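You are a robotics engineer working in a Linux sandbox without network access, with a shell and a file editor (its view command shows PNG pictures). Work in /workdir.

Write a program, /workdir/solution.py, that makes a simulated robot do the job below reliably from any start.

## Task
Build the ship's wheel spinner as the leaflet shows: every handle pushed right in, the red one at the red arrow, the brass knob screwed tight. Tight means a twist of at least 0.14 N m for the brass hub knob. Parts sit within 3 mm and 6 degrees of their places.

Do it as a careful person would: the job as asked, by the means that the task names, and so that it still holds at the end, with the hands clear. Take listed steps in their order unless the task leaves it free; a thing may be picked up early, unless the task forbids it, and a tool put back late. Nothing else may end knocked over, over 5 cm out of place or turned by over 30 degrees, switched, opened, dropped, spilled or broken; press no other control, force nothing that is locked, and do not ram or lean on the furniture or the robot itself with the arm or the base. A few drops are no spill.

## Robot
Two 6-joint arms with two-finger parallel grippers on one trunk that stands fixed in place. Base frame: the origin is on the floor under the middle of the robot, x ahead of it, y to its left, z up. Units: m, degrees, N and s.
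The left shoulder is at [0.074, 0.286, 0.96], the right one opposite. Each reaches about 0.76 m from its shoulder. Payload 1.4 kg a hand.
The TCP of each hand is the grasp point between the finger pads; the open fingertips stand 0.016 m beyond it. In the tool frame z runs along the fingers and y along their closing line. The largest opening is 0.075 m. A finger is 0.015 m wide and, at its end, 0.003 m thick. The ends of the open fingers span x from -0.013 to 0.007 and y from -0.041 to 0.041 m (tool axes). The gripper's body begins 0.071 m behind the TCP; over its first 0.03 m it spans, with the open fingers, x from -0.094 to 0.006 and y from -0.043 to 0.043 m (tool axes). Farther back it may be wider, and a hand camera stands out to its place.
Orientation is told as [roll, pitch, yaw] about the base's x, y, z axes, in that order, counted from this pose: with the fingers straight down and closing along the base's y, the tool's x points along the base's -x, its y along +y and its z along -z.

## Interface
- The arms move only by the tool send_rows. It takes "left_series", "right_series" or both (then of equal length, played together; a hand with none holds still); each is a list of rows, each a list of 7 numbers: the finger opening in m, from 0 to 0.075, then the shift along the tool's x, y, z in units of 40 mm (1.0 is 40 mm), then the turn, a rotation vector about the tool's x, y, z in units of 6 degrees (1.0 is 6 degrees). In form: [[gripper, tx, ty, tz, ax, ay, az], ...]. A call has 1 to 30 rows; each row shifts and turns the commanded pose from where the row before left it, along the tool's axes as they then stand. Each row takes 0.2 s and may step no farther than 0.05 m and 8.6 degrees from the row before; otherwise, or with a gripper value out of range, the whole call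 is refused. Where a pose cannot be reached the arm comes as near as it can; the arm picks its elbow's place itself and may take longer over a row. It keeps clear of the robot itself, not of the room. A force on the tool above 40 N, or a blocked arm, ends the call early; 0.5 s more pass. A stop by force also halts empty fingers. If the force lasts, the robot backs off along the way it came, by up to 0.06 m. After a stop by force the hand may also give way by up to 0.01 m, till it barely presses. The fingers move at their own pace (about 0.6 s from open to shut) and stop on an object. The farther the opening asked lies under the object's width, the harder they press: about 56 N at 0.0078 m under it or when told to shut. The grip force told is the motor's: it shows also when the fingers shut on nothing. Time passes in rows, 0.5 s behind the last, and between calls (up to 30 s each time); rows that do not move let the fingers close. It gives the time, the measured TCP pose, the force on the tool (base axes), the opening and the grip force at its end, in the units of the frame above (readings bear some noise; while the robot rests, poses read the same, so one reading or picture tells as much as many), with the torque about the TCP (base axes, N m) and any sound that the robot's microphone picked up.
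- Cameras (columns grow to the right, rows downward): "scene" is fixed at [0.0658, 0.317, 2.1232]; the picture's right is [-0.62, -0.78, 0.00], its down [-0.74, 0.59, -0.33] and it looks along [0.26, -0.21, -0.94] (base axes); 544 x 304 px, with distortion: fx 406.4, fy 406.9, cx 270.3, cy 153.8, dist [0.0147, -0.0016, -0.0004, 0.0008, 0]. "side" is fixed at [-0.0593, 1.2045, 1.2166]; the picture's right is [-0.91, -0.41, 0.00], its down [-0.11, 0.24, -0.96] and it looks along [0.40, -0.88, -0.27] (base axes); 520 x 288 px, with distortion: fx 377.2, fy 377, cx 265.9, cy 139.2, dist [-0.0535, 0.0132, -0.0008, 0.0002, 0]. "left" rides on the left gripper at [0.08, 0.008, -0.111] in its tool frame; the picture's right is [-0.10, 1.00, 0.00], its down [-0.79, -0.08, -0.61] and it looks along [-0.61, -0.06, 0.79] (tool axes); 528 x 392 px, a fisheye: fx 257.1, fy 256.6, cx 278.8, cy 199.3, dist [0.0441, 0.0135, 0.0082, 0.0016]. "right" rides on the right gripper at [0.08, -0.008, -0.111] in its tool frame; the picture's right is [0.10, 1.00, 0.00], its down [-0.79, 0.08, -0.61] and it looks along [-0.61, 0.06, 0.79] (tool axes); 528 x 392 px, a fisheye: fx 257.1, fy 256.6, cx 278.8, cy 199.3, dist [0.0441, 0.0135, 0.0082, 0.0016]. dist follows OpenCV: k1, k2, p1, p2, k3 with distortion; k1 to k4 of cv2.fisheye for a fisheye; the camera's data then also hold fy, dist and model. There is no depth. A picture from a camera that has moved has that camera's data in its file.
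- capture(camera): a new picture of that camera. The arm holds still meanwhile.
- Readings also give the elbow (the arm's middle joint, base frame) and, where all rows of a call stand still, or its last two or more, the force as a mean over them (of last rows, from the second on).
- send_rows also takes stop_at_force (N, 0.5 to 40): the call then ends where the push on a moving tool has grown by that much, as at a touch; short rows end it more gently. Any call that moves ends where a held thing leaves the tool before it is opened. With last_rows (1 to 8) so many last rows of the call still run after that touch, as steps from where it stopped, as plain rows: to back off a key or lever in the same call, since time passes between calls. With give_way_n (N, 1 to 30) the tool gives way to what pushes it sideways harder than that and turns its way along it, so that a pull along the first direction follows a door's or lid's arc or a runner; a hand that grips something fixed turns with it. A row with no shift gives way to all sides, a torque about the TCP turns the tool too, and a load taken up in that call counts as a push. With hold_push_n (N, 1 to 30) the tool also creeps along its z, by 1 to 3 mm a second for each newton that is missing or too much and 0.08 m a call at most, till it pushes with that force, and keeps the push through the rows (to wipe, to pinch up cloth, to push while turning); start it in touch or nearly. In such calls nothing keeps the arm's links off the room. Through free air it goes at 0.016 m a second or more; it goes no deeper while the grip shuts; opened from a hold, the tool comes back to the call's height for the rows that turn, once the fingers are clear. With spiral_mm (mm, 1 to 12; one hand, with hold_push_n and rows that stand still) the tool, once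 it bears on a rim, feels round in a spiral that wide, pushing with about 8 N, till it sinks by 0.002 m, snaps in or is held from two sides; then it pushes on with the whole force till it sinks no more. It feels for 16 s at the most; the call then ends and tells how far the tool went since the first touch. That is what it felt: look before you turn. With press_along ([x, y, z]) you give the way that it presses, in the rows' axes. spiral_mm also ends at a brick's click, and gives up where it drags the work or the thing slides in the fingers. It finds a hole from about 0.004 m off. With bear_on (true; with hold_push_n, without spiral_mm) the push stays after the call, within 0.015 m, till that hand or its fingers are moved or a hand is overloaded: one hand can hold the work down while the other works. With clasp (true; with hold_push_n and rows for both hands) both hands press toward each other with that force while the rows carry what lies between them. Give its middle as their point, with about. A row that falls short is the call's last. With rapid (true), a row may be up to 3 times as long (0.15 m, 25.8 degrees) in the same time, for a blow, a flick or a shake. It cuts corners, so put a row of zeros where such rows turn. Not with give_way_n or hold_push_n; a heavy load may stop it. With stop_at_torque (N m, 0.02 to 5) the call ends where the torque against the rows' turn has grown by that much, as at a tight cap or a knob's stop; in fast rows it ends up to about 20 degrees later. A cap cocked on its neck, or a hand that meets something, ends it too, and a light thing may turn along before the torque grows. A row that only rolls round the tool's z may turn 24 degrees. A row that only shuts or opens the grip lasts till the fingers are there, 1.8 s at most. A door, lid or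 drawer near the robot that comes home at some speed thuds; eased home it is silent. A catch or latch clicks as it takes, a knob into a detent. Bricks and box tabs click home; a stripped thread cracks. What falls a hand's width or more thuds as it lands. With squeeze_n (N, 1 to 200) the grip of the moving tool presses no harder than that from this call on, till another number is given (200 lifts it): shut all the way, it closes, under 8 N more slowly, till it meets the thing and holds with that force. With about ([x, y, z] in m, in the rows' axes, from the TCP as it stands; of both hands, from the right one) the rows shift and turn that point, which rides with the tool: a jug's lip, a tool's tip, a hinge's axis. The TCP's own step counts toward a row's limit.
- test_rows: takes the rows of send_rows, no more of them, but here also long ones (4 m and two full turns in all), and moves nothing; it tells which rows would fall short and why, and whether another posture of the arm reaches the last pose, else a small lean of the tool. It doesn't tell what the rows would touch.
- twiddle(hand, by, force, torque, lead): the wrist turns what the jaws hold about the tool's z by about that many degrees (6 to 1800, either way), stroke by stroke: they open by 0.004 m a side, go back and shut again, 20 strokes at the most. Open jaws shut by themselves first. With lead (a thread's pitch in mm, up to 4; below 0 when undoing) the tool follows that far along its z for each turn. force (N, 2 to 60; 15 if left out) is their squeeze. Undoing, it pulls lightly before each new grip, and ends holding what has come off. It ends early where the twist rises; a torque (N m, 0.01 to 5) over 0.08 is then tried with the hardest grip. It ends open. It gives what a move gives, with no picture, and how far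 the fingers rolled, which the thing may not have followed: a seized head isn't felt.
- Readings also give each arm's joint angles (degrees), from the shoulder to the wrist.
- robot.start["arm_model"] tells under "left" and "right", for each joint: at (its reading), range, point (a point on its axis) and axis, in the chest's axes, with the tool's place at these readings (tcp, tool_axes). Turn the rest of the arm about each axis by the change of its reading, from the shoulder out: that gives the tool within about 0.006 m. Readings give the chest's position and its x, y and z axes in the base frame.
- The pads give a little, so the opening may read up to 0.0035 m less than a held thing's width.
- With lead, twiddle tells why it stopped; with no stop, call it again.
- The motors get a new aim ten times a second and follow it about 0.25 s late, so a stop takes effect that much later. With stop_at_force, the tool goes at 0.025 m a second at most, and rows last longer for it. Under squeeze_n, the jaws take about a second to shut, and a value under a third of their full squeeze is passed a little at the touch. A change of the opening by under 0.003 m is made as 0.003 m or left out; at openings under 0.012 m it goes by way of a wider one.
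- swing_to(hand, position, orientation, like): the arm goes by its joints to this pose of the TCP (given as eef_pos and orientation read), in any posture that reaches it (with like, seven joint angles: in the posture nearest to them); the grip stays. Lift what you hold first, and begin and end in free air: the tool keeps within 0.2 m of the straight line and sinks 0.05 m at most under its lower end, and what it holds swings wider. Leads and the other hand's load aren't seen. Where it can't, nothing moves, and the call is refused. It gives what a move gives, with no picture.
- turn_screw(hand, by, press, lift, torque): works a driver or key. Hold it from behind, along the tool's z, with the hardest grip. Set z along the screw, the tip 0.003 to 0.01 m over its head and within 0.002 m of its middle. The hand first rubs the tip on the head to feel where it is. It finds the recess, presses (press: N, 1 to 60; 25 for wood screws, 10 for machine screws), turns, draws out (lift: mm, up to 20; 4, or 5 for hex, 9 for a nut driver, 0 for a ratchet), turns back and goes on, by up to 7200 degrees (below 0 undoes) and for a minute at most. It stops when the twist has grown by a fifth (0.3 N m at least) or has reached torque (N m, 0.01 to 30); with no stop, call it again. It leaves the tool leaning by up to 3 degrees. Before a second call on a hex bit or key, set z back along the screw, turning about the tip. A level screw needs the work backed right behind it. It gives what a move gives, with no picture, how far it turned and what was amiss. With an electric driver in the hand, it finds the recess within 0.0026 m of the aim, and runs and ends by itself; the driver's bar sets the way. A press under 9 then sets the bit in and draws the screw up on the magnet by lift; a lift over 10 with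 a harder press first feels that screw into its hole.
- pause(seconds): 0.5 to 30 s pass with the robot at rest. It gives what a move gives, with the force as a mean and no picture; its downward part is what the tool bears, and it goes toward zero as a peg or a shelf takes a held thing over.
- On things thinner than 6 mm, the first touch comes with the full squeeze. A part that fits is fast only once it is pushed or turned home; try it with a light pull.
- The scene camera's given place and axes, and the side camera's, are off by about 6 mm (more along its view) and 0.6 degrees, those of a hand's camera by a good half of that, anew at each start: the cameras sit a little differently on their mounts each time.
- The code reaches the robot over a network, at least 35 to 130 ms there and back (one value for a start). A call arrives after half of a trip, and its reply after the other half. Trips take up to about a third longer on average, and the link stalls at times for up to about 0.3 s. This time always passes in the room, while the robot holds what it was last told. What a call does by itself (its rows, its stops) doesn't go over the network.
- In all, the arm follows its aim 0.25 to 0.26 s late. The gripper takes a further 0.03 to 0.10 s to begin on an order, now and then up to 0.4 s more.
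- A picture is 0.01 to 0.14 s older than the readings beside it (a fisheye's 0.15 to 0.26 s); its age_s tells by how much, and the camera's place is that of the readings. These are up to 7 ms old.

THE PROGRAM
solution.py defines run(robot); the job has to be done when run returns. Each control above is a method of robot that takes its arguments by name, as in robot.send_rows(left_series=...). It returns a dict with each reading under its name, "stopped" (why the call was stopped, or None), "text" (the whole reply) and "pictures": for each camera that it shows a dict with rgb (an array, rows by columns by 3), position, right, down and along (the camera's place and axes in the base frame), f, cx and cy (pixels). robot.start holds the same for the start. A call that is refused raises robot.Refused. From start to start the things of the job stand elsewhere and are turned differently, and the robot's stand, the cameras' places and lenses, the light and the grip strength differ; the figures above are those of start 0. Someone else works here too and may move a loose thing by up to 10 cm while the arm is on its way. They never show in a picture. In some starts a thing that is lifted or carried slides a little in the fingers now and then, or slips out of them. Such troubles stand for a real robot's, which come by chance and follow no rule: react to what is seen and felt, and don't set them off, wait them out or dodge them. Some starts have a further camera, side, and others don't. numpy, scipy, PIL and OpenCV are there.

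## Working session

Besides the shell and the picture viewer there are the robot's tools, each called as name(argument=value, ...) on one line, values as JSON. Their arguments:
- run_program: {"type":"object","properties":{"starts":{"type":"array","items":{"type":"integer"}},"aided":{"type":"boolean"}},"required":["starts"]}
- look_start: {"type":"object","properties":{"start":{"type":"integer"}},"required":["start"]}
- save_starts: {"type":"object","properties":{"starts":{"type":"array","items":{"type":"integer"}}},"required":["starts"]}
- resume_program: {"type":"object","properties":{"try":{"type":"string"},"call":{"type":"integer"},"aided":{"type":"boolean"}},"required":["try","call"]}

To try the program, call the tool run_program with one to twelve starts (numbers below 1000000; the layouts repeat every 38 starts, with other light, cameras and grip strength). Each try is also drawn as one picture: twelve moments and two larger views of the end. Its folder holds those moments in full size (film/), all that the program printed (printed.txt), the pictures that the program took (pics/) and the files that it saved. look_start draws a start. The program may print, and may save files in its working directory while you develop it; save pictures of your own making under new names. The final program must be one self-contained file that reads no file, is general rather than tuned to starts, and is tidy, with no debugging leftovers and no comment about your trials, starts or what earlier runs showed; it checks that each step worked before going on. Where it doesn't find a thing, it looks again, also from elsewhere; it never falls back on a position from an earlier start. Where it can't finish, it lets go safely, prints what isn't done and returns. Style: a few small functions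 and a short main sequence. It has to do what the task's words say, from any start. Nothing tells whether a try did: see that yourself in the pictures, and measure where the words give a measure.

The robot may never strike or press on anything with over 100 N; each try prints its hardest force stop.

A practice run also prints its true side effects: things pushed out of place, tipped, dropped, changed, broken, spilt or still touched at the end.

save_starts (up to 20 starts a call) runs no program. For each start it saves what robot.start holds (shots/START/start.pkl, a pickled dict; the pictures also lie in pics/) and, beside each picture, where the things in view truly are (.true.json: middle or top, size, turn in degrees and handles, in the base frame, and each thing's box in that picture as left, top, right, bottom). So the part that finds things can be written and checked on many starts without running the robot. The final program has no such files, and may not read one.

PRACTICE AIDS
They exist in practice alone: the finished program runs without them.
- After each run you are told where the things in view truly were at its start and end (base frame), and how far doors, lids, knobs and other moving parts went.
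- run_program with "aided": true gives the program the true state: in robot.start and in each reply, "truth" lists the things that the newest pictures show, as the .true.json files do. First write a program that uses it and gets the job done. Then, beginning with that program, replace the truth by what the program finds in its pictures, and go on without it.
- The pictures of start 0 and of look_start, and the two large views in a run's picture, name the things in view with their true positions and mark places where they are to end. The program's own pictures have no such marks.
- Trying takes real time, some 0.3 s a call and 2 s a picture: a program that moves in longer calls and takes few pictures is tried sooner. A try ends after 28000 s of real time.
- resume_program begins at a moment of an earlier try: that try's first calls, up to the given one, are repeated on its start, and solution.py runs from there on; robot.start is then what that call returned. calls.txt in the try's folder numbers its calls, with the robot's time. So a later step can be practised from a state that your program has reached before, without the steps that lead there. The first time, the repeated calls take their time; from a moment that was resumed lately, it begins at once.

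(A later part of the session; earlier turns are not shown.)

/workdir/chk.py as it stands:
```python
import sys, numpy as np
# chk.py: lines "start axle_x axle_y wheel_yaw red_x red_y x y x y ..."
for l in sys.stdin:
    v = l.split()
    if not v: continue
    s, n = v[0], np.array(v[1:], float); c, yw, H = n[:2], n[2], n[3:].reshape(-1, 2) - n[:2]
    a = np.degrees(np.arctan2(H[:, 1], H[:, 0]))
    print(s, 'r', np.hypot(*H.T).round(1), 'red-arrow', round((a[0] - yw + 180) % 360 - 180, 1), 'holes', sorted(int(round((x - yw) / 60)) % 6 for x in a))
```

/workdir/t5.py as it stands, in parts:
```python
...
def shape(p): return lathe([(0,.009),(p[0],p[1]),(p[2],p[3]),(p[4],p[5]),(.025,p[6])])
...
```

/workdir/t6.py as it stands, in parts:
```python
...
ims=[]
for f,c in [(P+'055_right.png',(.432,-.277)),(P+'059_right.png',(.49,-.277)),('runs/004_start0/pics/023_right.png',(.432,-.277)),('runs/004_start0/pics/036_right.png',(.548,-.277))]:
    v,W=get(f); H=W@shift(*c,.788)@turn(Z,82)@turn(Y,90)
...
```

```bash
cd /workdir; python3 chk.py <<'E'
223 514 201 -73 543 104 582 276 415 223 612 178 484 298 445 126
224 522 60 -82 536 -40 602 123 428 98 616 22 509 161 443 -2
225 526 198 -74 554 100 597 270 428 222 623 172 499 295 455 125
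226 498 135 -75 525 37 569 207 401 161 597 109 471 232 427 63
227 470 121 -74 499 24 540 195 372 145 569 97 441 218 400 48
228 528 109 -83 542 9 608 171 434 148 621 70 514 210 447 48
229 435 217 -69 471 123 499 297 335 232 536 201 399 313 372 138
230 493 110 -84 504 8 482 211 587 68 575 170 400 151
231 376 109 -67 416 16 437 190 337 202 478 97 276 121 316 28
232 442 170 -68 481 77 504 251 342 184 543 157 405 265 380 91
233 469 131 -73 500 34 538 205 370 152 568 109 439 227 400 57
234 544 47 -83 556 -54 625 107 450 86 636 6 531 147 463 -14
E
ls runs/043_start230/pics | wc -l; cat calls.py mm.py st.py | head -80; sed -n '1,3p' runs/043_start230/calls.txt
```

```text
223 r [101.2 101.2 101.4 100.7 101.5 101.9] red-arrow -0.4 holes [0, 1, 2, 3, 4, 5]
224 r [101.  101.8 101.4 101.4 101.8 100.4] red-arrow -0.0 holes [0, 1, 2, 3, 4, 5]
225 r [101.9 101.1 100.9 100.4 100.7 101.8] red-arrow -0.1 holes [0, 1, 2, 3, 4, 5]
226 r [101.7 101.1 100.4 102.4 100.7 101.1] red-arrow 0.4 holes [0, 1, 2, 3, 4, 5]
227 r [101.2 101.9 100.9 101.9 101.2 101.1] red-arrow 0.6 holes [0, 1, 2, 3, 4, 5]
228 r [101.  101.2 101.8 100.8 102.  101.4] red-arrow 1.0 holes [0, 1, 2, 3, 4, 5]
229 r [100.7 102.4 101.1 102.3 102.5 101. ] red-arrow -0.0 holes [0, 1, 2, 3, 4, 5]
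230 r [102.6 101.6 103.  101.6 101.6] red-arrow 0.2 holes [0, 1, 2, 3, 4]
231 r [101.2 101.4 100.8 102.7 100.7 100.8] red-arrow 0.3 holes [0, 1, 2, 3, 4, 5]
232 r [100.8 102.  101.  101.8 102.  100.4] red-arrow 0.8 holes [0, 1, 2, 3, 4, 5]
233 r [101.8 101.2 101.2 101.4 100.6 101.2] red-arrow 0.7 holes [0, 1, 2, 3, 4, 5]
234 r [101.7 100.8 101.8 100.7 100.8 101.4] red-arrow -0.2 holes [0, 1, 2, 3, 4, 5]
530
import pickle,sys,glob,numpy as np
log=pickle.load(open(glob.glob(sys.argv[1])[0]+'/log.pkl','rb')); a,b=int(sys.argv[2]),int(sys.argv[3])
for n,k,args,r in log['calls']:
    if not a<=n<=b or k=='capture': continue
    h='left' if 'left_series' in args or args.get('hand')=='left' else 'right' if 'right_series' in args or args.get('hand')=='right' else (sys.argv[4] if len(sys.argv)>4 else 'left')
    rows=np.array(args.get(h+'_series',[[0]*7]))
    extra=[l for l in r['text'].split('\n') if not l.startswith(('left_','right_','time_s','chest','truth'))]
    print(n,k[:5],h[0],len(rows),(rows[:,1:4].sum(0)*40).round(1),(rows[:,4:].sum(0)*6).round(0),{x:y for x,y in args.items() if 'series' not in x and x!='seconds'} or '','->',r.get(h+'_eef_pos'),r.get(h+'_orientation'),r.get(h+'_wrist_force'),r.get(h+'_torque'),r.get(h+'_gripper_width'),' '.join(extra)[:int(sys.argv[5]) if len(sys.argv)>5 else 200])
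exec(open('dev.py').read())
# mm.py cols scale crop run:n ...
cols,sc=int(sys.argv[1]),float(sys.argv[2]); crop=None if sys.argv[3]=='-' else list(map(int,sys.argv[3].split(',')))
R={}; ims=[]
for a in sys.argv[4:]:
    d,ns=a.split(':'); r=R.setdefault(d,Run(glob.glob('runs/'+d)[0]))
    for n in ns.split(','):
        i=r.show(int(n),2 if sc<=2 else int(sc),crop)
        ims.append(cv2.resize(i,None,fx=sc/2,fy=sc/2,interpolation=cv2.INTER_AREA) if sc<2 else i)
grid(ims,cols)
import glob, re, sys
for d in sorted(glob.glob(f'runs/{sys.argv[1]}*')):
    L = open(d + '/log.txt').read().split('\n')
    g = lambda p: [l for l in L if re.search(p, l)]
    steps = g('== '); 
    print(d[9:], 'stud', len(g('hover')), 'seat', len(g('over seat')), 'strokes', len(g(' twist ')), 'pushes', len(g('pushed')),
          'depths', ' '.join(l.split()[3] for l in g(r'^#\d+   depth')), '|', '; '.join(l[:110] for l in g('FAILED|REFUSED|stopped: (?!.*torque)')))
1 2.7 s send_rows
2 3.8 s pause
3 4.0 s capture
```

View /workdir/runs/043_start230/film.png

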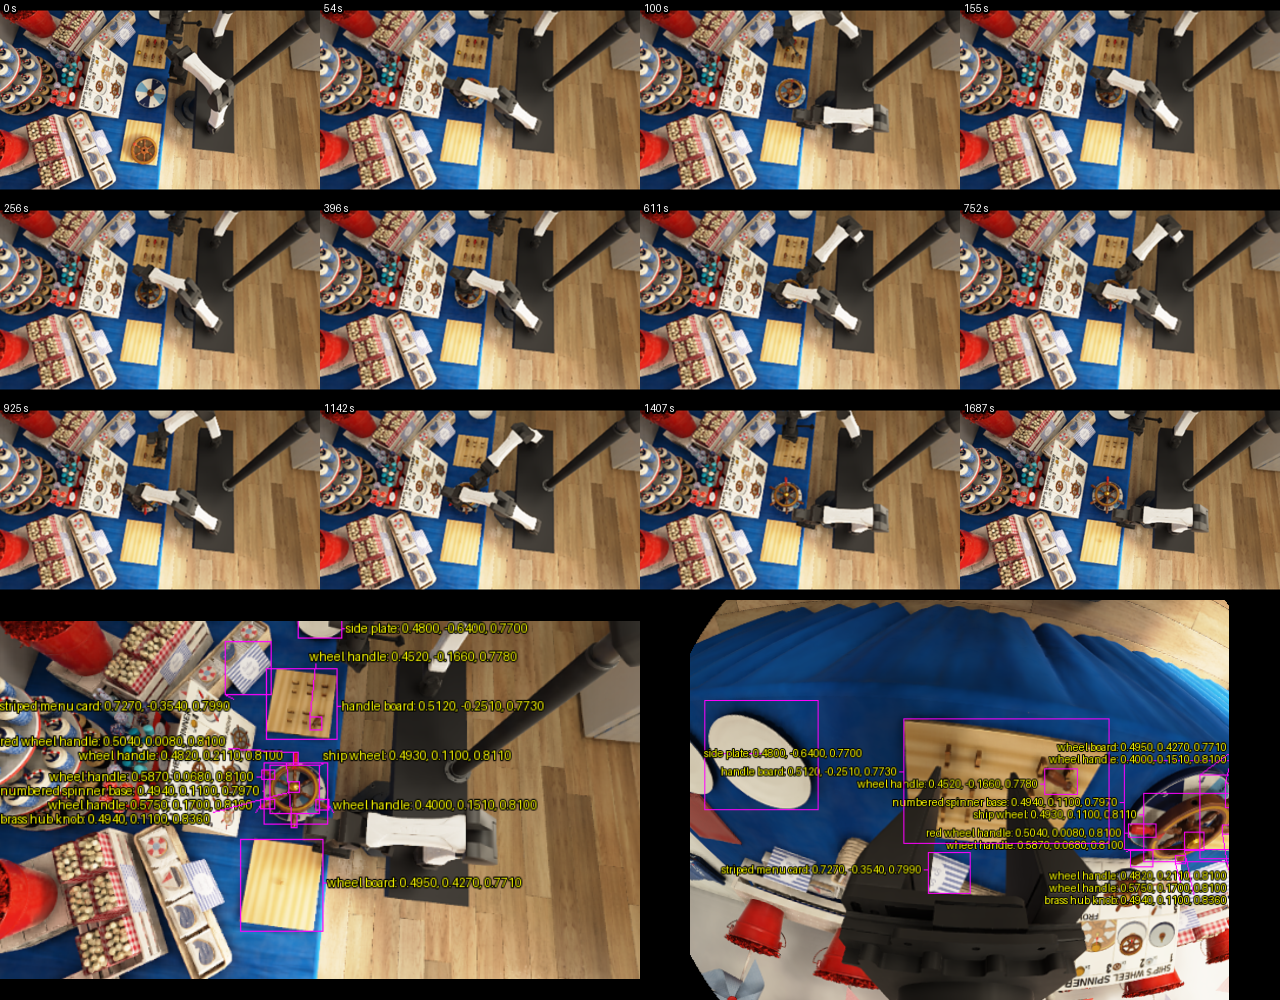

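```bash
cd /workdir; cat > sheet.py <<'E'
import sys,glob,json,cv2,numpy as np
# sheet.py run cam first last step cols [crop]
d=glob.glob('runs/'+sys.argv[1])[0]; cam=sys.argv[2]
fs=sorted(glob.glob(d+f'/pics/*_{cam}.png'),key=lambda f:int(f.split('/')[-1].split('_')[0]))
num=lambda f:int(f.split('/')[-1].split('_')[0])
fs=[f for f in fs if int(sys.argv[3])<=num(f)<=int(sys.argv[4])][::int(sys.argv[5])]
cols=int(sys.argv[6]); crop=list(map(int,sys.argv[7].split(','))) if len(sys.argv)>7 else [0,0,528,392]
w=1500//cols; ims=[]
for f in fs:
    i=cv2.imread(f)[crop[1]:crop[3],crop[0]:crop[2]]; i=cv2.resize(i,(w,int(w*i.shape[0]/i.shape[1])),interpolation=cv2.INTER_AREA if w<i.shape[1] else cv2.INTER_CUBIC)
    cv2.putText(i,str(num(f)),(3,14),0,0.5,(0,255,0),1); ims.append(i)
while len(ims)%cols: ims.append(ims[0]*0)
cv2.imwrite('v/a.png',np.vstack([np.hstack(ims[k:k+cols]) for k in range(0,len(ims),cols)])); print(len(fs))
E
ls runs/043_start230/pics/*_right.png | sed 's/.*\///; s/_right.png//' | sort -n | tr '\n' ' '; cat runs/043_start230/pics/$(ls runs/043_start230/pics | grep right.json | tail -1); python3 sheet.py 043_start230 right 200 2000 2 9 100,40,430,330
```

```text
000 003 073 078 085 089 092 096 101 334 350 353 361 364 367 371 374 387 403 406 414 418 421 425 428 442 458 461 468 471 475 478 486 489 493 496 503 507 510 513 520 523 526 529 536 540 544 547 554 557 560 563 570 586 599 603 611 614 620 626 629 637 643 650 656 662 668 674 680 683 700 716 719 733 749 752 766 779 782 789 793 799 805 810 814 827 841 844 851 854 858 861 875 889 892 899 903 907 912 918 922 925 938 941 944 960 964 967 970 973 981 984 987 1000 1004 1007 1011 1014 1022 1025 1028 1042 1046 1049 1052 1055 1064 1067 1070 1083 1087 1090 1093 1097 1101 1104 1107 1110 1119 1122 1125 1138 1142 1145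 1148 1152 1156 1159 1162 1166 1170 1173 1176 1181 1185 1188 1191 1199 1202 1205 1218 1222 1225 1228 1232 1236 1239 1242 1247 1251 1254 1257 1261 1265 1268 1271 {"position": [0.3382, -0.3339, 1.0198], "right": [-0.013, 0.9996, 0.027], "down": [0.694, -0.0104, 0.7199], "along": [0.7199, 0.0281, -0.6936], "f": 257.1, "cx": 278.8, "cy": 199.3, "fy": 256.6, "dist": [0.0441, 0.0135, 0.0082, 0.0016], "model": "fisheye", "age_s": 0.181}84
```

View /workdir/v/a.png

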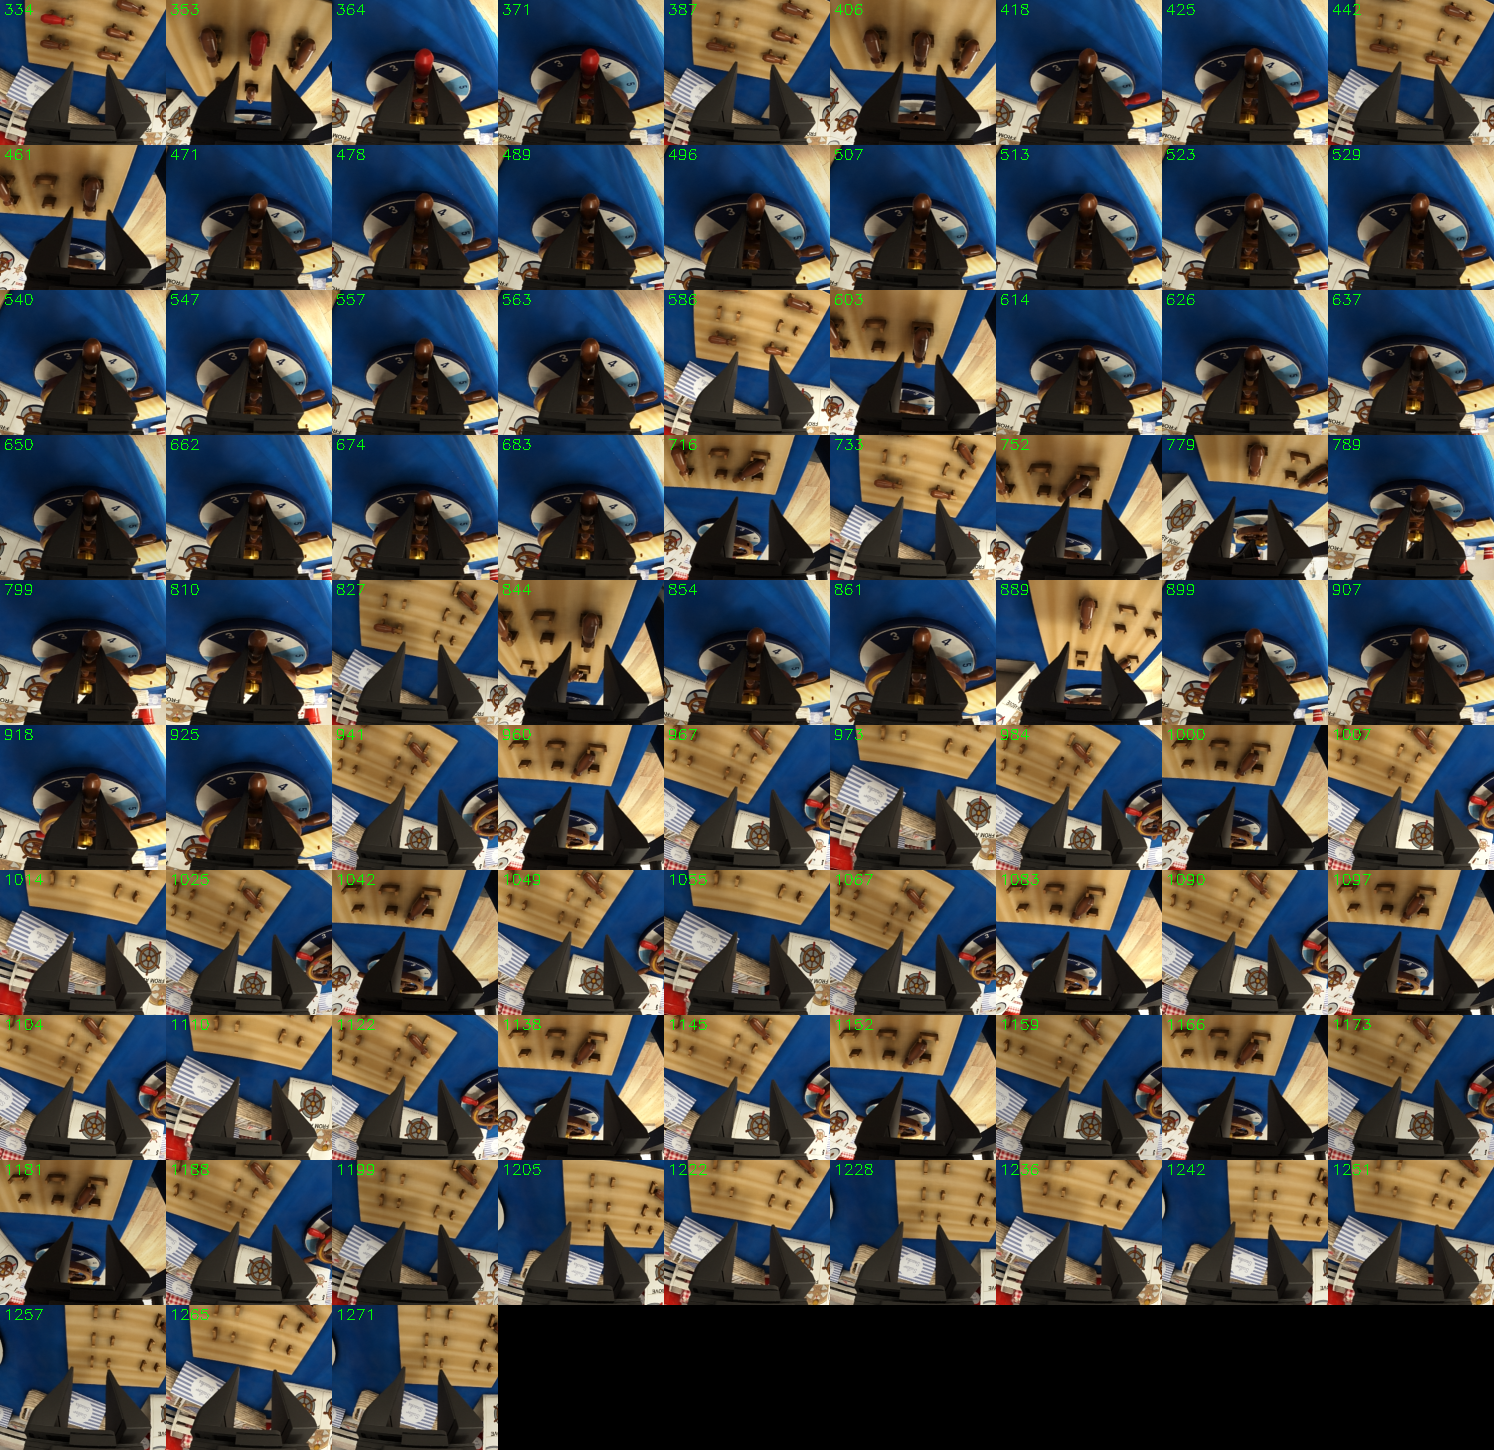

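```bash
cd /workdir; cat build.sh; cat hooks.py 2>/dev/null | head -120; ls; python3 sheet.py 043_start230 right 414 570 1 8 220,140,360,320
```

```text
#!/bin/bash
# build.sh [exp/file.py] : dev build; build.sh final : clean build
cd /workdir
if [ "$1" == "final" ]; then cat src/*.py | grep -v '^ *say(' > solution.py
else cat src/*.py $1 hooks.py > solution.py; fi
python3 -m py_compile solution.py && wc -l solution.py


# ======== dev hooks
import pickle as _pk, time as _time, traceback as _tb
np.set_printoptions(precision=4, suppress=True, linewidth=200)
_LOG = dict(calls=[], fits=[], notes=[])
def desc(T): return f"{(T[:3,3]*1e3).round(1)} tilt {np.degrees(np.cross(Z,T[:3,2]))[:2].round(1)} yaw {azimuth(T[:3,0]):.1f}"
class _Proxy:
    def __init__(s, r): s._r = r; s.n = 0; s.start = r.start; s.Refused = r.Refused; s.last = r.start
    def __getattr__(s, k):
        f = getattr(s._r, k)
        def g(**a):
            s.n += 1
            try: r = f(**a)
            except s.Refused as e:
                say(f'  {k} REFUSED {e}'); _LOG['calls'].append((s.n, k, a, dict(text=str(e)))); raise
            _LOG['calls'].append((s.n, k, a, {x: y for x, y in r.items() if x != 'pictures'}))
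            if k != 'capture': s.last = r
            else: s.truth = r.get('truth'); s.pic = s.n
            if r.get('stopped') and VERBOSE: say(f'  {k} stopped: {str(r["stopped"])[:160]}')
            return r
        return g
VERBOSE = True
_fit = fit
def fit(bodies, spans, common=FIXED):
    res = _fit(bodies, spans, common)
    for (view, guess, model, slack), (T, q) in zip(bodies, res):
        if hasattr(view, 'tag') and getattr(model, '__name__', '') != 'fingers_model':
            _LOG['fits'].append(dict(tag=view.tag, pose=view.pose.copy(), clear=cv2.imencode('.png', np.uint8(view.clear * 255))[1], guess=guess, T=T, q=q, model=getattr(model, '__name__', '?'), joint=len(bodies) > 1))
    return res
_look = Hand.look
def _look2(self, *a, **k):
    v = _look(self, *a, **k); v.tag = (self.robot.n, self.name)
    _LOG['notes'].append(dict(tag=v.tag, pose=v.pose.copy(), tool=self.pose, read=self.read, mount=self.mount, width=self.width, truth=self.robot.truth))
    return v
Hand.look = _look2
_F = None
def say(*a):
    global _F
    if _F is None: _F = open('log.txt', 'w')
    print(f'#{_P.n}', *a, file=_F, flush=True)
_attempt = attempt
def attempt(job, step):
    _LOG.setdefault('jobs', {})[_P.n] = dict({k: v for k, v in vars(job).items() if k not in ('left', 'right')},
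        **{h.name: {k: (list(v) if k == 'mounts' else copy(v)) for k, v in vars(h).items() if k != 'robot'} for h in (job.left, job.right)})
    return _attempt(job, step)
def saved_job(robot, run, n):
    d = _pk.load(open(f'/workdir/runs/{run}/log.pkl', 'rb'))['jobs'][n]; job = Job.__new__(Job); vars(job).update(d)
    for name in ('left', 'right'):
        h = Hand.__new__(Hand); vars(h).update(d[name]); h.robot = robot; h.note(robot.start); setattr(job, name, h)
    return job
_run = run
def run(robot):
    global _P
    _P = _Proxy(robot); t = _time.process_time()
    try: _run(_P)
    except Exception: print(_tb.format_exc())
    print('calls', _P.n, 'cpu', round(_time.process_time() - t), 'robot time', _P.last.get('time_s'))
    _pk.dump(_LOG, open('log.pkl', 'wb'))

def restore(robot, run, n):
    log = _pk.load(open(f'/workdir/runs/{run}/log.pkl', 'rb')); hands = []
    model = _pk.load(open('/workdir/shots/0/start.pkl', 'rb'))
    for name in ('left', 'right'):
        note = [x for x in log['notes'] if x['tag'][1] == name and x['tag'][0] <= n][-1]
        h = Hand.__new__(Hand); h.robot, h.name = robot, name
        h.root = np.array(model["chest position"]) + np.array(model["arm_model"][name]["point"][0]) * [1, 1, 0]
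        h.tilt = note['tool'][:3, :3] @ note['read'][:3, :3].T; h.offset = note['tool'][:3, 3] - note['read'][:3, 3]
        h.mount = h.told_mount = note['mount']; h.mounts = [(2, h.mount)] * 30
        rows = [c[2][name + '_series'] for c in log['calls'] if c[0] <= n and name + '_series' in c[2]]
        h.opening = rows[-1][-1][0] if rows else OPEN
        h.note(robot.start); hands.append(h)
    return hands, log
def true(name):
    return next((t for t in _P.truth or [] if t['name'].startswith(name)), None)
def truly(name):
    t = true(name)
    return t and f"<{name[:4]} {t['centre'][0]*1e3:.0f} {t['centre'][1]*1e3:.0f} {t['centre'][2]*1e3:.0f} y{t['yaw']:.0f} t{t['tilt']}>"
def truly_in():
    w = true('ship'); H = [t for t in _P.truth or [] if 'wheel handle' in t['name']]
    if not w or not H: return ''
    d = [np.array(t['centre']) - w['centre'] for t in H]
    return '<depths ' + ' '.join(f'{117 - np.hypot(*v[:2]) * 1e3:.1f}/{v[2]*1e3:.0f}' for v in d if np.hypot(*v[:2]) < .17) + '>'

def restore_job(robot, run, n):
    "a job from the fits of a logged run, at call n"
    (L, R), log = restore(robot, run, n)
    job = Job.__new__(Job); job.left, job.right = L, R
    F = [f for f in log['fits'] if f['tag'][0] <= n]
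    base, wheel = [[f for f in F if f['model'] == m and f['joint']][-1]['T'] for m in ('base_model', 'wheel_model')]
    job.base = upright(base, DISC_TOP); job.wheel = job.base @ inv(base) @ wheel
    job.board = job.front = upright([f for f in F if f['model'] == 'board_model'][-1]['T'], BOARD_TOP)
    job.fallen, job.started, job.handles, job.knob = None, 0, 0, None
    L.held = R.held = None
    return job, log
def told():
    return ' | '.join(l[:260] for l in _P.last['text'].split('\n') if l and not l.startswith(('left', 'right', 'time', 'chest', 'truth')))
__pycache__
board5.pkl
build.sh
calls.py
chk.py
dev.py
disc5.pkl
e1.py
ed.py
exp
h1.py
h10.py
h2.py
h3.py
h4.py
h5.pkl
h5.py
h6.py
h7.py
h8.py
h9.py
hooks.py
jumps.py
k1.py
k2.py
k3.py
k4.py
k5.py
k6.py
k7.py
k8.py
k9.py
lg.py
mm.py
mont.py
pics
runs
sh.py
sheet.py
shots
solution.py
solution_037.py
solution_042.py
src
src_v1
src_v2
src_v3
src_v4
src_v5
st.py
start0
t1.py
t10.py
t11.py
t12.py
t13.py
t14.py
t15.py
t16.py
t2.py
t3.py
t4.py
t5.py
t6.py
t7.py
t8.py
t9.py
tt.py
up.py
v
wheel5.pkl
33
```

View /workdir/v/a.png

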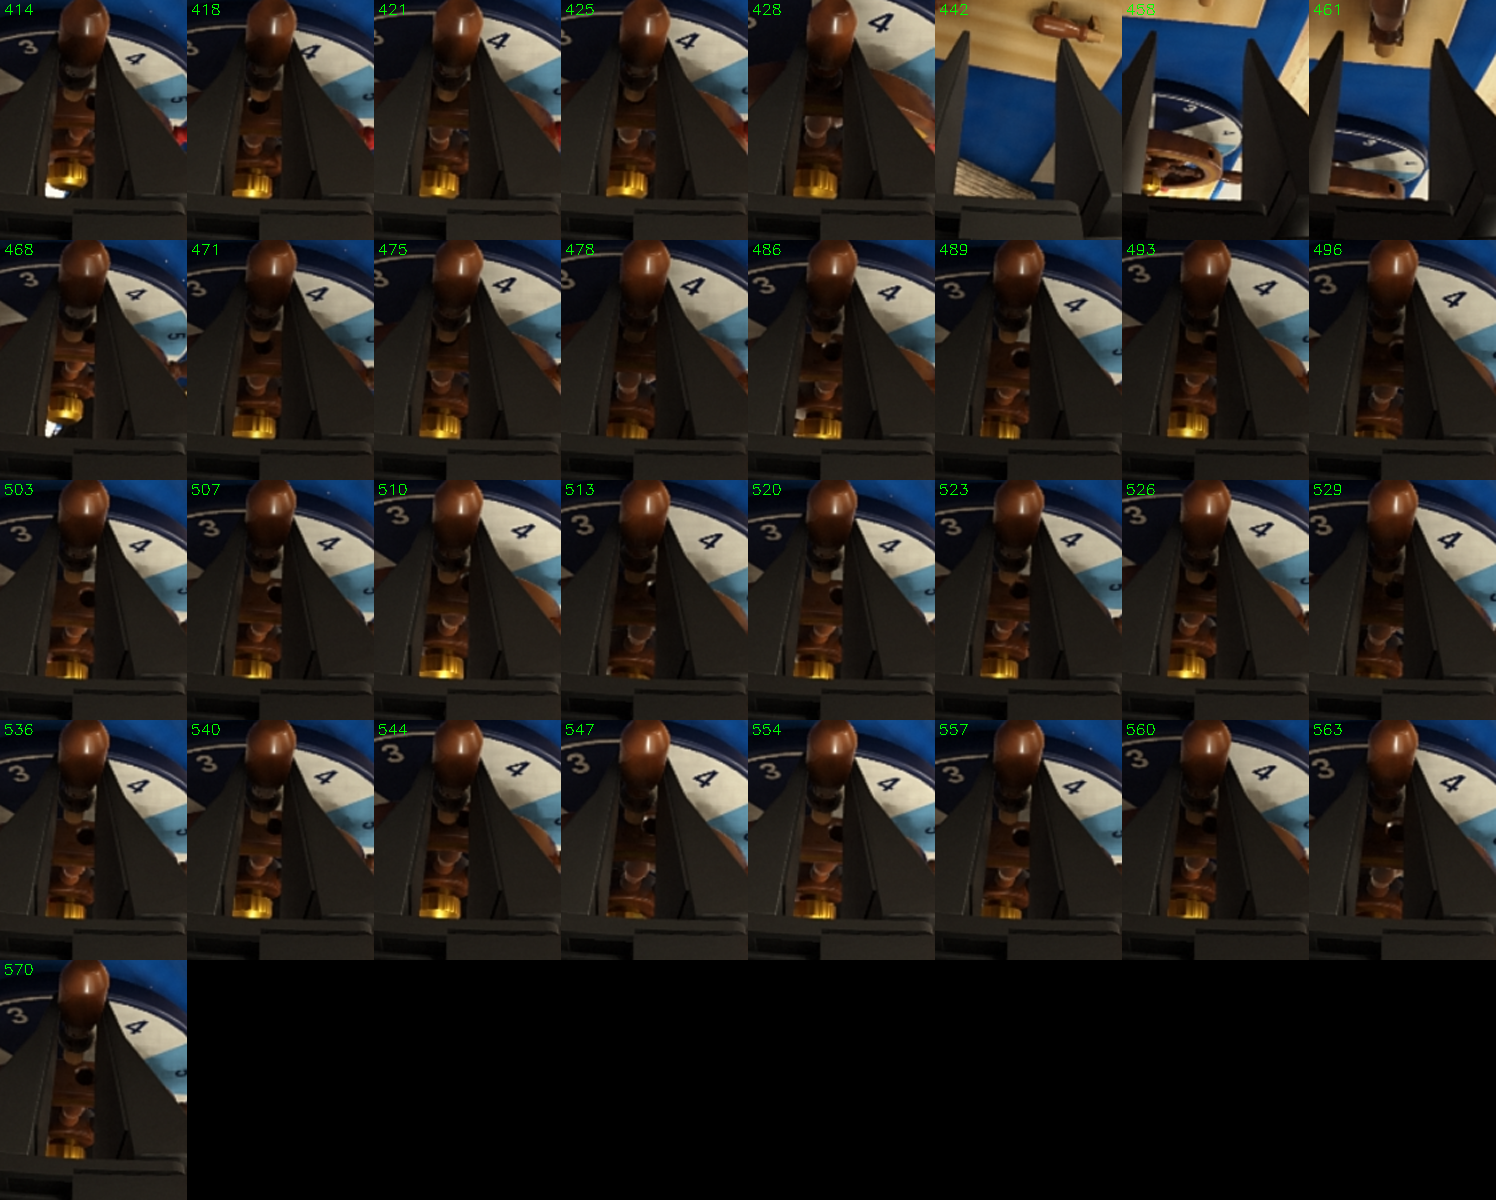

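```bash
cd /workdir; cp -r src src_v6; ./build.sh; cat src/c_fit.py; cat dev.py
```

```text
1613 solution.py


def redness(rgb):
    return rgb[..., 0]


def lightness(rgb):
    return 40 * np.log(rgb[..., 0] + 12)


def yellowness(rgb):
    return rgb[..., 1] - rgb[..., 2]


def warmth(rgb):
    return (rgb[..., 0] - rgb[..., 2]) / 2


def brownness(rgb):
    return rgb[..., 0] - 1.3 * rgb[..., 1]


def ratio(rgb, a, b):
    return np.log((rgb[..., a] + 8) / (rgb[..., b] + 8))


def brassiness(rgb):
    return rgb[..., 1] - 1.7 * rgb[..., 2]


def greenness(rgb):
    return rgb[..., 1]


def liveliness(rgb):
    return rgb.max(-1) - rgb.min(-1) / 2


def circle(radius, height=0.0, first=0.0, last=360.0, count=48):
    return radial(np.linspace(first, last, count)) * radius + Z * height


def segment(a, b, count):
    return np.linspace(a, b, count)


def box(low, high):
    return np.stack(np.meshgrid(*zip(low, high)), -1).reshape(-1, 3)


def lathe(profile):
    """Corners of a turned shape about z, from (height, radius) pairs."""
    return np.vstack([circle(r, z, count=37)[:-1] for z, r in profile])


def outline(view, T, corners, gap=3.0):
    """The silhouette of a convex shape, anticlockwise as seen, with a point every `gap` pixels."""
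    rays = unit(corners - apply(inv(T), view.pose[:3, 3]))
    ahead = unit(unit(rays).max(0) + unit(rays).min(0))
    right = unit(np.cross(ahead, np.eye(3)[np.argmin(abs(ahead))]))
    flat = rays @ np.column_stack([right, np.cross(right, ahead)]) / np.maximum(rays @ ahead, 0.02)[:, None]
    order = cv2.convexHull(np.float32(1000 * flat), returnPoints=False).ravel()
    order = np.r_[order, order[0]]
    way = np.r_[0, np.cumsum(np.linalg.norm(np.diff(rays[order], axis=0), axis=1))] * view.focal[0]
    at = np.linspace(0, way[-1], max(int(way[-1] / gap), 12))
    return np.column_stack([np.interp(at, way, c) for c in corners[order].T])


def flanks(view, T, profile, count):
    """The two side edges of a shape turned about x, from (x, radius) pairs."""
    along = np.linspace(profile[0][0], profile[-1][0], count)
    radius = np.interp(along, *zip(*profile))
    eye = apply(inv(T), view.pose[:3, 3])
    half = np.arccos(np.clip((radius + np.gradient(radius, along) * (eye[0] - along)) / np.hypot(*eye[1:]), -0.5, 0.5))
    angles = [np.arctan2(eye[2], eye[1]) + side * half for side in (1, -1)]
    return [np.column_stack([along, radius * np.cos(a), radius * np.sin(a)])[::way] for a, way in zip(angles, (1, -1))]


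def silhouette(view, T, shapes, margin=0):
    mask = np.zeros(view.clear.shape, np.uint8)
    for corners in shapes:
        pixels = view.project(apply(T, outline(view, T, corners)))
        cv2.fillPoly(mask, [np.round(pixels * 16).astype(np.int32)], 1, shift=4)
    grow = cv2.dilate if margin > 0 else cv2.erode
    return grow(mask, np.ones((2 * abs(margin) + 1,) * 2, np.uint8)).astype(np.float32)


def seek_edges(view, T, lines, span):
    """For each model point the strongest edge across its line.

    A line is (points, colour measure, mask or None); the measure is higher on its left as seen.
    Returns the points, the edges' pixels, their normals, and which points have an edge.
    """
    offsets = np.arange(-span - 2, span + 2.01, 0.5)
    found = []
    for points, measure, free in lines:
        pixels = view.project(apply(T, points))
        normals = unit(np.gradient(pixels, axis=0))[:, ::-1] * [1, -1]
        across = pixels[:, None] + normals[:, None] * offsets[:, None]
        colours = np.stack([view.sample(view.rgb[..., c], across) for c in range(3)], -1)
        slope = 2 * gaussian_filter1d(measure(colours), 1.5, axis=1, order=1, mode="nearest")
        peak = np.argmax((slope * (1 - 0.4 * (offsets / span) ** 2))[:, 4:-4], axis=1) + 4
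        rows = np.arange(len(peak))
        a, b, c = (slope[rows, peak + k] for k in (-1, 0, 1))
        offset = offsets[peak] + 0.5 * np.clip(0.5 * (a - c) / np.minimum(a - 2 * b + c, -1e-6), -2, 2)
        edges = pixels + normals * offset[:, None]
        clear = view.clear if free is None else view.clear * free
        seen = view.sample(clear, pixels) > 0.99
        good = (b > 2.5) & (b > 0.95 * np.maximum(a, c)) & (view.sample(view.clear, edges) > 0.99)
        found.append((points[seen], edges[seen], normals[seen], good[seen]))
    return [np.concatenate(part) for part in zip(*found)]


# A model in a view, with its slack: how far its pose may be off along and about its own axes (m and degrees).
Body = namedtuple("Body", "view pose model slack")
FIXED = [0, 0, 0, 0, 0, 0]
FLAT = [0.01, 0.01, 0, 0, 0, 8]
LOOSE = [0.015, 0.015, 0.015, 5, 5, 8]


def fit(bodies, spans, common=FIXED):
    """Moves models onto the edges in a picture: each by its own slack, and all together by a common one.

    Returns for each its pose and the share of its visible edge points that agree with it.
    """
    view, first = bodies[0].view, bodies[0].pose
    slack = np.ravel(np.array([common] + [body.slack for body in bodies]) * np.r_[1, 1, 1, np.radians([1, 1, 1])])
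    basis = np.diag(slack)[slack > 0]

    def placed(amounts):
        group, *own = map(nudge, (amounts @ basis).reshape(-1, 6))
        return [first @ group @ inv(first) @ body.pose @ step for body, step in zip(bodies, own)]

    def misses(amounts):
        pixels = view.project(np.vstack([apply(T, found[0]) for T, found in zip(placed(amounts), sought)]))
        return np.sum((pixels - edges) * normals, axis=1)

    amounts = np.zeros(len(basis))
    for span in spans:
        lines = [body.model(body.view, T) for body, T in zip(bodies, placed(amounts))]
        sought = [seek_edges(body.view, T, own, span) for body, T, own in zip(bodies, placed(amounts), lines)]
        _, edges, normals, good = (np.concatenate(part) for part in zip(*sought))
        if good.sum() < 10:
            return [(body.pose, 0.0) for body in bodies]
        miss = misses(amounts)
        slopes = np.column_stack([(misses(amounts + e / 1000) - miss) * 1000 for e in np.eye(len(basis))])
        for _ in range(8):
            weighted = slopes.T * good / (1 + (miss / max(span / 4, 0.5)) ** 2) ** 1.5
            change = -np.linalg.solve(weighted @ slopes + np.eye(len(basis)), weighted @ miss + amounts)
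            amounts, miss = amounts + change, miss + slopes @ change
    agreeing = np.split(good & (abs(miss) < 0.8), np.cumsum([len(found[0]) for found in sought])[:-1])
    return [(T, agree.sum() / max(len(agree), 0.15 * sum(len(line[0]) for line in own), 20))
            for T, agree, own in zip(placed(amounts), agreeing, lines)]
import pickle, glob, json, sys
for f in sorted(glob.glob('/workdir/src/[a-y]_*.py')): exec(open(f).read())
say=truly=truly_in=lambda *a:None
np.set_printoptions(precision=4,suppress=True,linewidth=160)
def loadpic(path):
    d=json.load(open(path[:-4]+'.json')); d['rgb']=cv2.imread(path)[...,::-1].copy(); return d
def draw(view,pts_list,s=3,crop=None,colors=None,flip=False):
    im=cv2.resize(view.rgb[...,::-1].astype(np.uint8),None,fx=s,fy=s,interpolation=cv2.INTER_CUBIC)
    for i,uv in enumerate(pts_list):
        c=(colors or [(0,255,0),(255,0,255),(0,255,255),(255,255,0)])[i%4]
        for u in uv:
            if np.all(np.abs(u)<5000): cv2.circle(im,(int(round((u[0]+.5)*s-.5)),int(round((u[1]+.5)*s-.5))),1 if s>=3 else 0,c,-1)
    if crop is not None:
        x0,y0,x1,y1=[int(v)*s for v in crop]
        im=cv2.copyMakeBorder(im,200*s,200*s,200*s,200*s,0)[y0+200*s:y1+200*s,x0+200*s:x1+200*s]
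    return im[::-1,::-1] if flip else im
def grid(ims,cols,path='v/a.png'):
    ims=list(ims)
    h=max(i.shape[0] for i in ims); w=max(i.shape[1] for i in ims)
    ims=[cv2.copyMakeBorder(np.ascontiguousarray(i),0,h-i.shape[0],0,w-i.shape[1],0) for i in ims]
    while len(ims)%cols: ims.append(np.zeros_like(ims[0]))
    cv2.imwrite(path,np.vstack([np.hstack(ims[i:i+cols]) for i in range(0,len(ims),cols)]))
def rect(v,T,xr,yr,ppm=12,gridmm=5):
    xs=np.arange(xr[0],xr[1],1/ppm)/1000; ys=np.arange(yr[1],yr[0],-1/ppm)/1000
    x,y=np.meshgrid(xs,ys); px=v.project(apply(T,np.stack([x,y,0*x],-1))).astype(np.float32)
    im=np.clip(cv2.remap(v.rgb,px,None,cv2.INTER_CUBIC)[...,::-1],0,255).astype(np.uint8).copy()
    if gridmm:
      ov=im.copy()
      for g in range(-300,300,gridmm):
        u=int(round((g-xr[0])*ppm)); w=int(round((yr[1]-g)*ppm))
        cv2.line(ov,(u,0),(u,9999),(0,255,0),1); cv2.line(ov,(0,w),(9999,w),(0,255,0),1)
      im=cv2.addWeighted(im,.75,ov,.25,0)
      for g in range(-300,300,gridmm*2):
        u=int(round((g-xr[0])*ppm)); w=int(round((yr[1]-g)*ppm))
        cv2.putText(im,str(g),(u,12),0,.4,(0,255,255),1); cv2.putText(im,str(g),(0,w),0,.4,(0,255,255),1)
    return im
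def facing(v,T):
    c=apply(inv(T),v.pose[:3,3]); return T@turn(Z,azimuth(c)+90)@turn(X,90)
def overlay(v,T,model,s=3,crop=None,flip=False):
    p,e,n,g=seek_edges(v,T,model(v,T),2)
    uv=v.project(apply(T,p)); m=g&(abs(np.sum((uv-e)*n,1))<.8)
    return draw(v,[uv[m],uv[~m]],s,crop,flip=flip)
def nominal(h):
    s=1 if h=='left' else -1
    R=np.column_stack([[-.0975*s,.9952,0],[-.786,-.0775*s,-.6134],[-.6105,-.0595*s,.7898]])
    return pose((.0805,.008*s,-.1107),Rotation.from_matrix(R).as_matrix())
def calib(pic,h):
    v=View(pic); v.pose=nominal(h)
    R=[fit(v,shift(*d),fingers_model,[.005]*3+[.3]*3,(10,6,3,2)) for d in [(0,0,0),(.003,0,-.004),(-.003,0,.004),(0,.003,0),(0,-.003,0)]]
    T,q=max(R,key=lambda r:r[1])
    return inv(T)@v.pose,q
def handview(pic,h,mount,w=.075):
    v=View(pic); tool=v.pose@inv(nominal(h)); v.pose=tool@mount
    v.clear=1-silhouette(v,tool,gripper_shapes(w),3)
    yy,xx=np.indices(v.clear.shape); v.clear[np.hypot(xx-v.middle[0],yy-v.middle[1])>300]=0
    v.clear[:3]=0;v.clear[-3:]=0;v.clear[:,:3]=0;v.clear[:,-3:]=0
    return v
def desc(T): return f"{T[:3,3]*1e3} tilt {np.degrees(np.cross(Z,T[:3,2]))[:2].round(1)} yaw {azimuth(T[:3,0]):.1f}"
import time
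class Run:
    def __init__(s,d):
        s.d=d if d.startswith('runs') else glob.glob(f'runs/{d}')[0]
        s.log=pickle.load(open(s.d+'/log.pkl','rb'))
        pics=[p for p in sorted(glob.glob(s.d+'/pics/*.png'),key=lambda p:int(p.split('/')[-1].split('_')[0])) if not p.split('/')[-1].startswith('000') and ('left' in p or 'right' in p)]
        s.notes={n['tag'][0]:n for n in s.log['notes']}
        s.files=dict(zip(s.notes,pics[-len(s.notes):]))
    def view(s,n,mask=True):
        note=s.notes[n]; v=View(loadpic(s.files[n])); v.pose=note['pose'].copy(); v.tool=note['tool']; v.width=note['width']; v.tag=note['tag']
        if mask:
            v.clear=1-silhouette(v,note['tool'],gripper_shapes(note['width']),3)
            yy,xx=np.indices(v.clear.shape); v.clear[np.hypot(xx-v.middle[0],yy-v.middle[1])>300]=0
            v.clear=cv2.erode(v.clear,np.ones((3,3)),borderValue=0)
        return v
    def truth(s,name):
        for n in s.notes.values():
            for t in n['truth'] or []:
                if t['name']==name: return t
    def fits(s,n): return [f for f in s.log['fits'] if f['tag'][0]==n]
    def show(s,n,scale=2,crop=None,last=True):
        v=s.view(n); pts=[[],[]]
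        F=s.fits(n)
        if last: F=list({f['model']:f for f in sorted(F,key=lambda f:f['q'])}.values())
        for f in F:
            if f['model'] not in globals(): continue
            v.pose=f['pose']; v.clear=cv2.imdecode(f['clear'],0).astype(np.float32)/255
            p,e,nn,g=seek_edges(v,f['T'],globals()[f['model']](v,f['T']),2)
            uv=v.project(apply(f['T'],p)); m=g&(abs(np.sum((uv-e)*nn,1))<.8)
            pts[0]+=list(uv[m]); pts[1]+=list(uv[~m])
        im=np.ascontiguousarray(draw(v,pts,scale,crop))
        cv2.putText(im,f"{n} "+' '.join(f"{f['model'][:-6]} {f['q']:.2f}" for f in F),(3,14),0,.5,(0,255,255),1)
        return im
def fit1(v,T,model,slack,spans): return fit([Body(v,T,model,slack)],spans)[0]
class FakeHand(Hand):
    def __init__(s,v): s.tilt,s.offset,s.read=np.eye(3),np.zeros(3),v.tool.copy()
class FakeJob: pass
```

run_program(starts=[230], aided=true)

```text
start 230: the program ran to its end; ended at 874 s after 574 calls; force stops 0; side effects: none; picture: runs/044_start230/film.png
truly, at the start (base frame, m): numbered spinner base middle [0.474, 0.085, 0.797], turned -113.0 degrees; ship wheel middle [0.468, 0.477, 0.78], turned -25.0 degrees; wheel handle middle [0.433, -0.186, 0.788], turned 171.0 degrees; wheel handle middle [0.431, -0.311, 0.788], turned 171.0 degrees; wheel handle middle [0.491, -0.187, 0.788], turned 171.0 degrees; red wheel handle middle [0.489, -0.312, 0.788], turned 171.0 degrees; wheel handle middle [0.549, -0.188, 0.788], turned 171.0 degrees; wheel handle middle [0.547, -0.313, 0.788], turned 171.0 degrees; brass hub knob middle [0.6, -0.222, 0.781], turned -91.0 degrees; handle board middle [0.512, -0.251, 0.773], turned -91.0 degrees
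truly, at the end (base frame, m): numbered spinner base middle [0.479, 0.09, 0.797], turned -119.0 degrees; ship wheel middle [0.48, 0.091, 0.811], turned -83.0 degrees; wheel handle middle [0.561, 0.151, 0.81], turned 138.0 degrees; wheel handle middle [0.386, 0.129, 0.81], turned 27.0 degrees; wheel handle middle [0.573, 0.052, 0.81], turned -123.0 degrees; red wheel handle middle [0.493, -0.01, 0.81], turned 176.0 degrees; wheel handle middle [0.466, 0.191, 0.81], turned -3.0 degrees; wheel handle middle [0.399, 0.03, 0.81], turned 114.0 degrees; brass hub knob middle [0.479, 0.09, 0.836], turned -2.0 degrees; handle board middle [0.512, -0.251, 0.773], turned -91.0 degrees; wheel board middle [0.495, 0.427, 0.771], turned -91.0 degrees; side plate middle [0.48, -0.64, 0.77], turned -90.0 degrees; striped menu card middle [0.727, -0.354, 0.799], turned -121.0 degrees
calls 574 cpu 63 robot time 873.9
```

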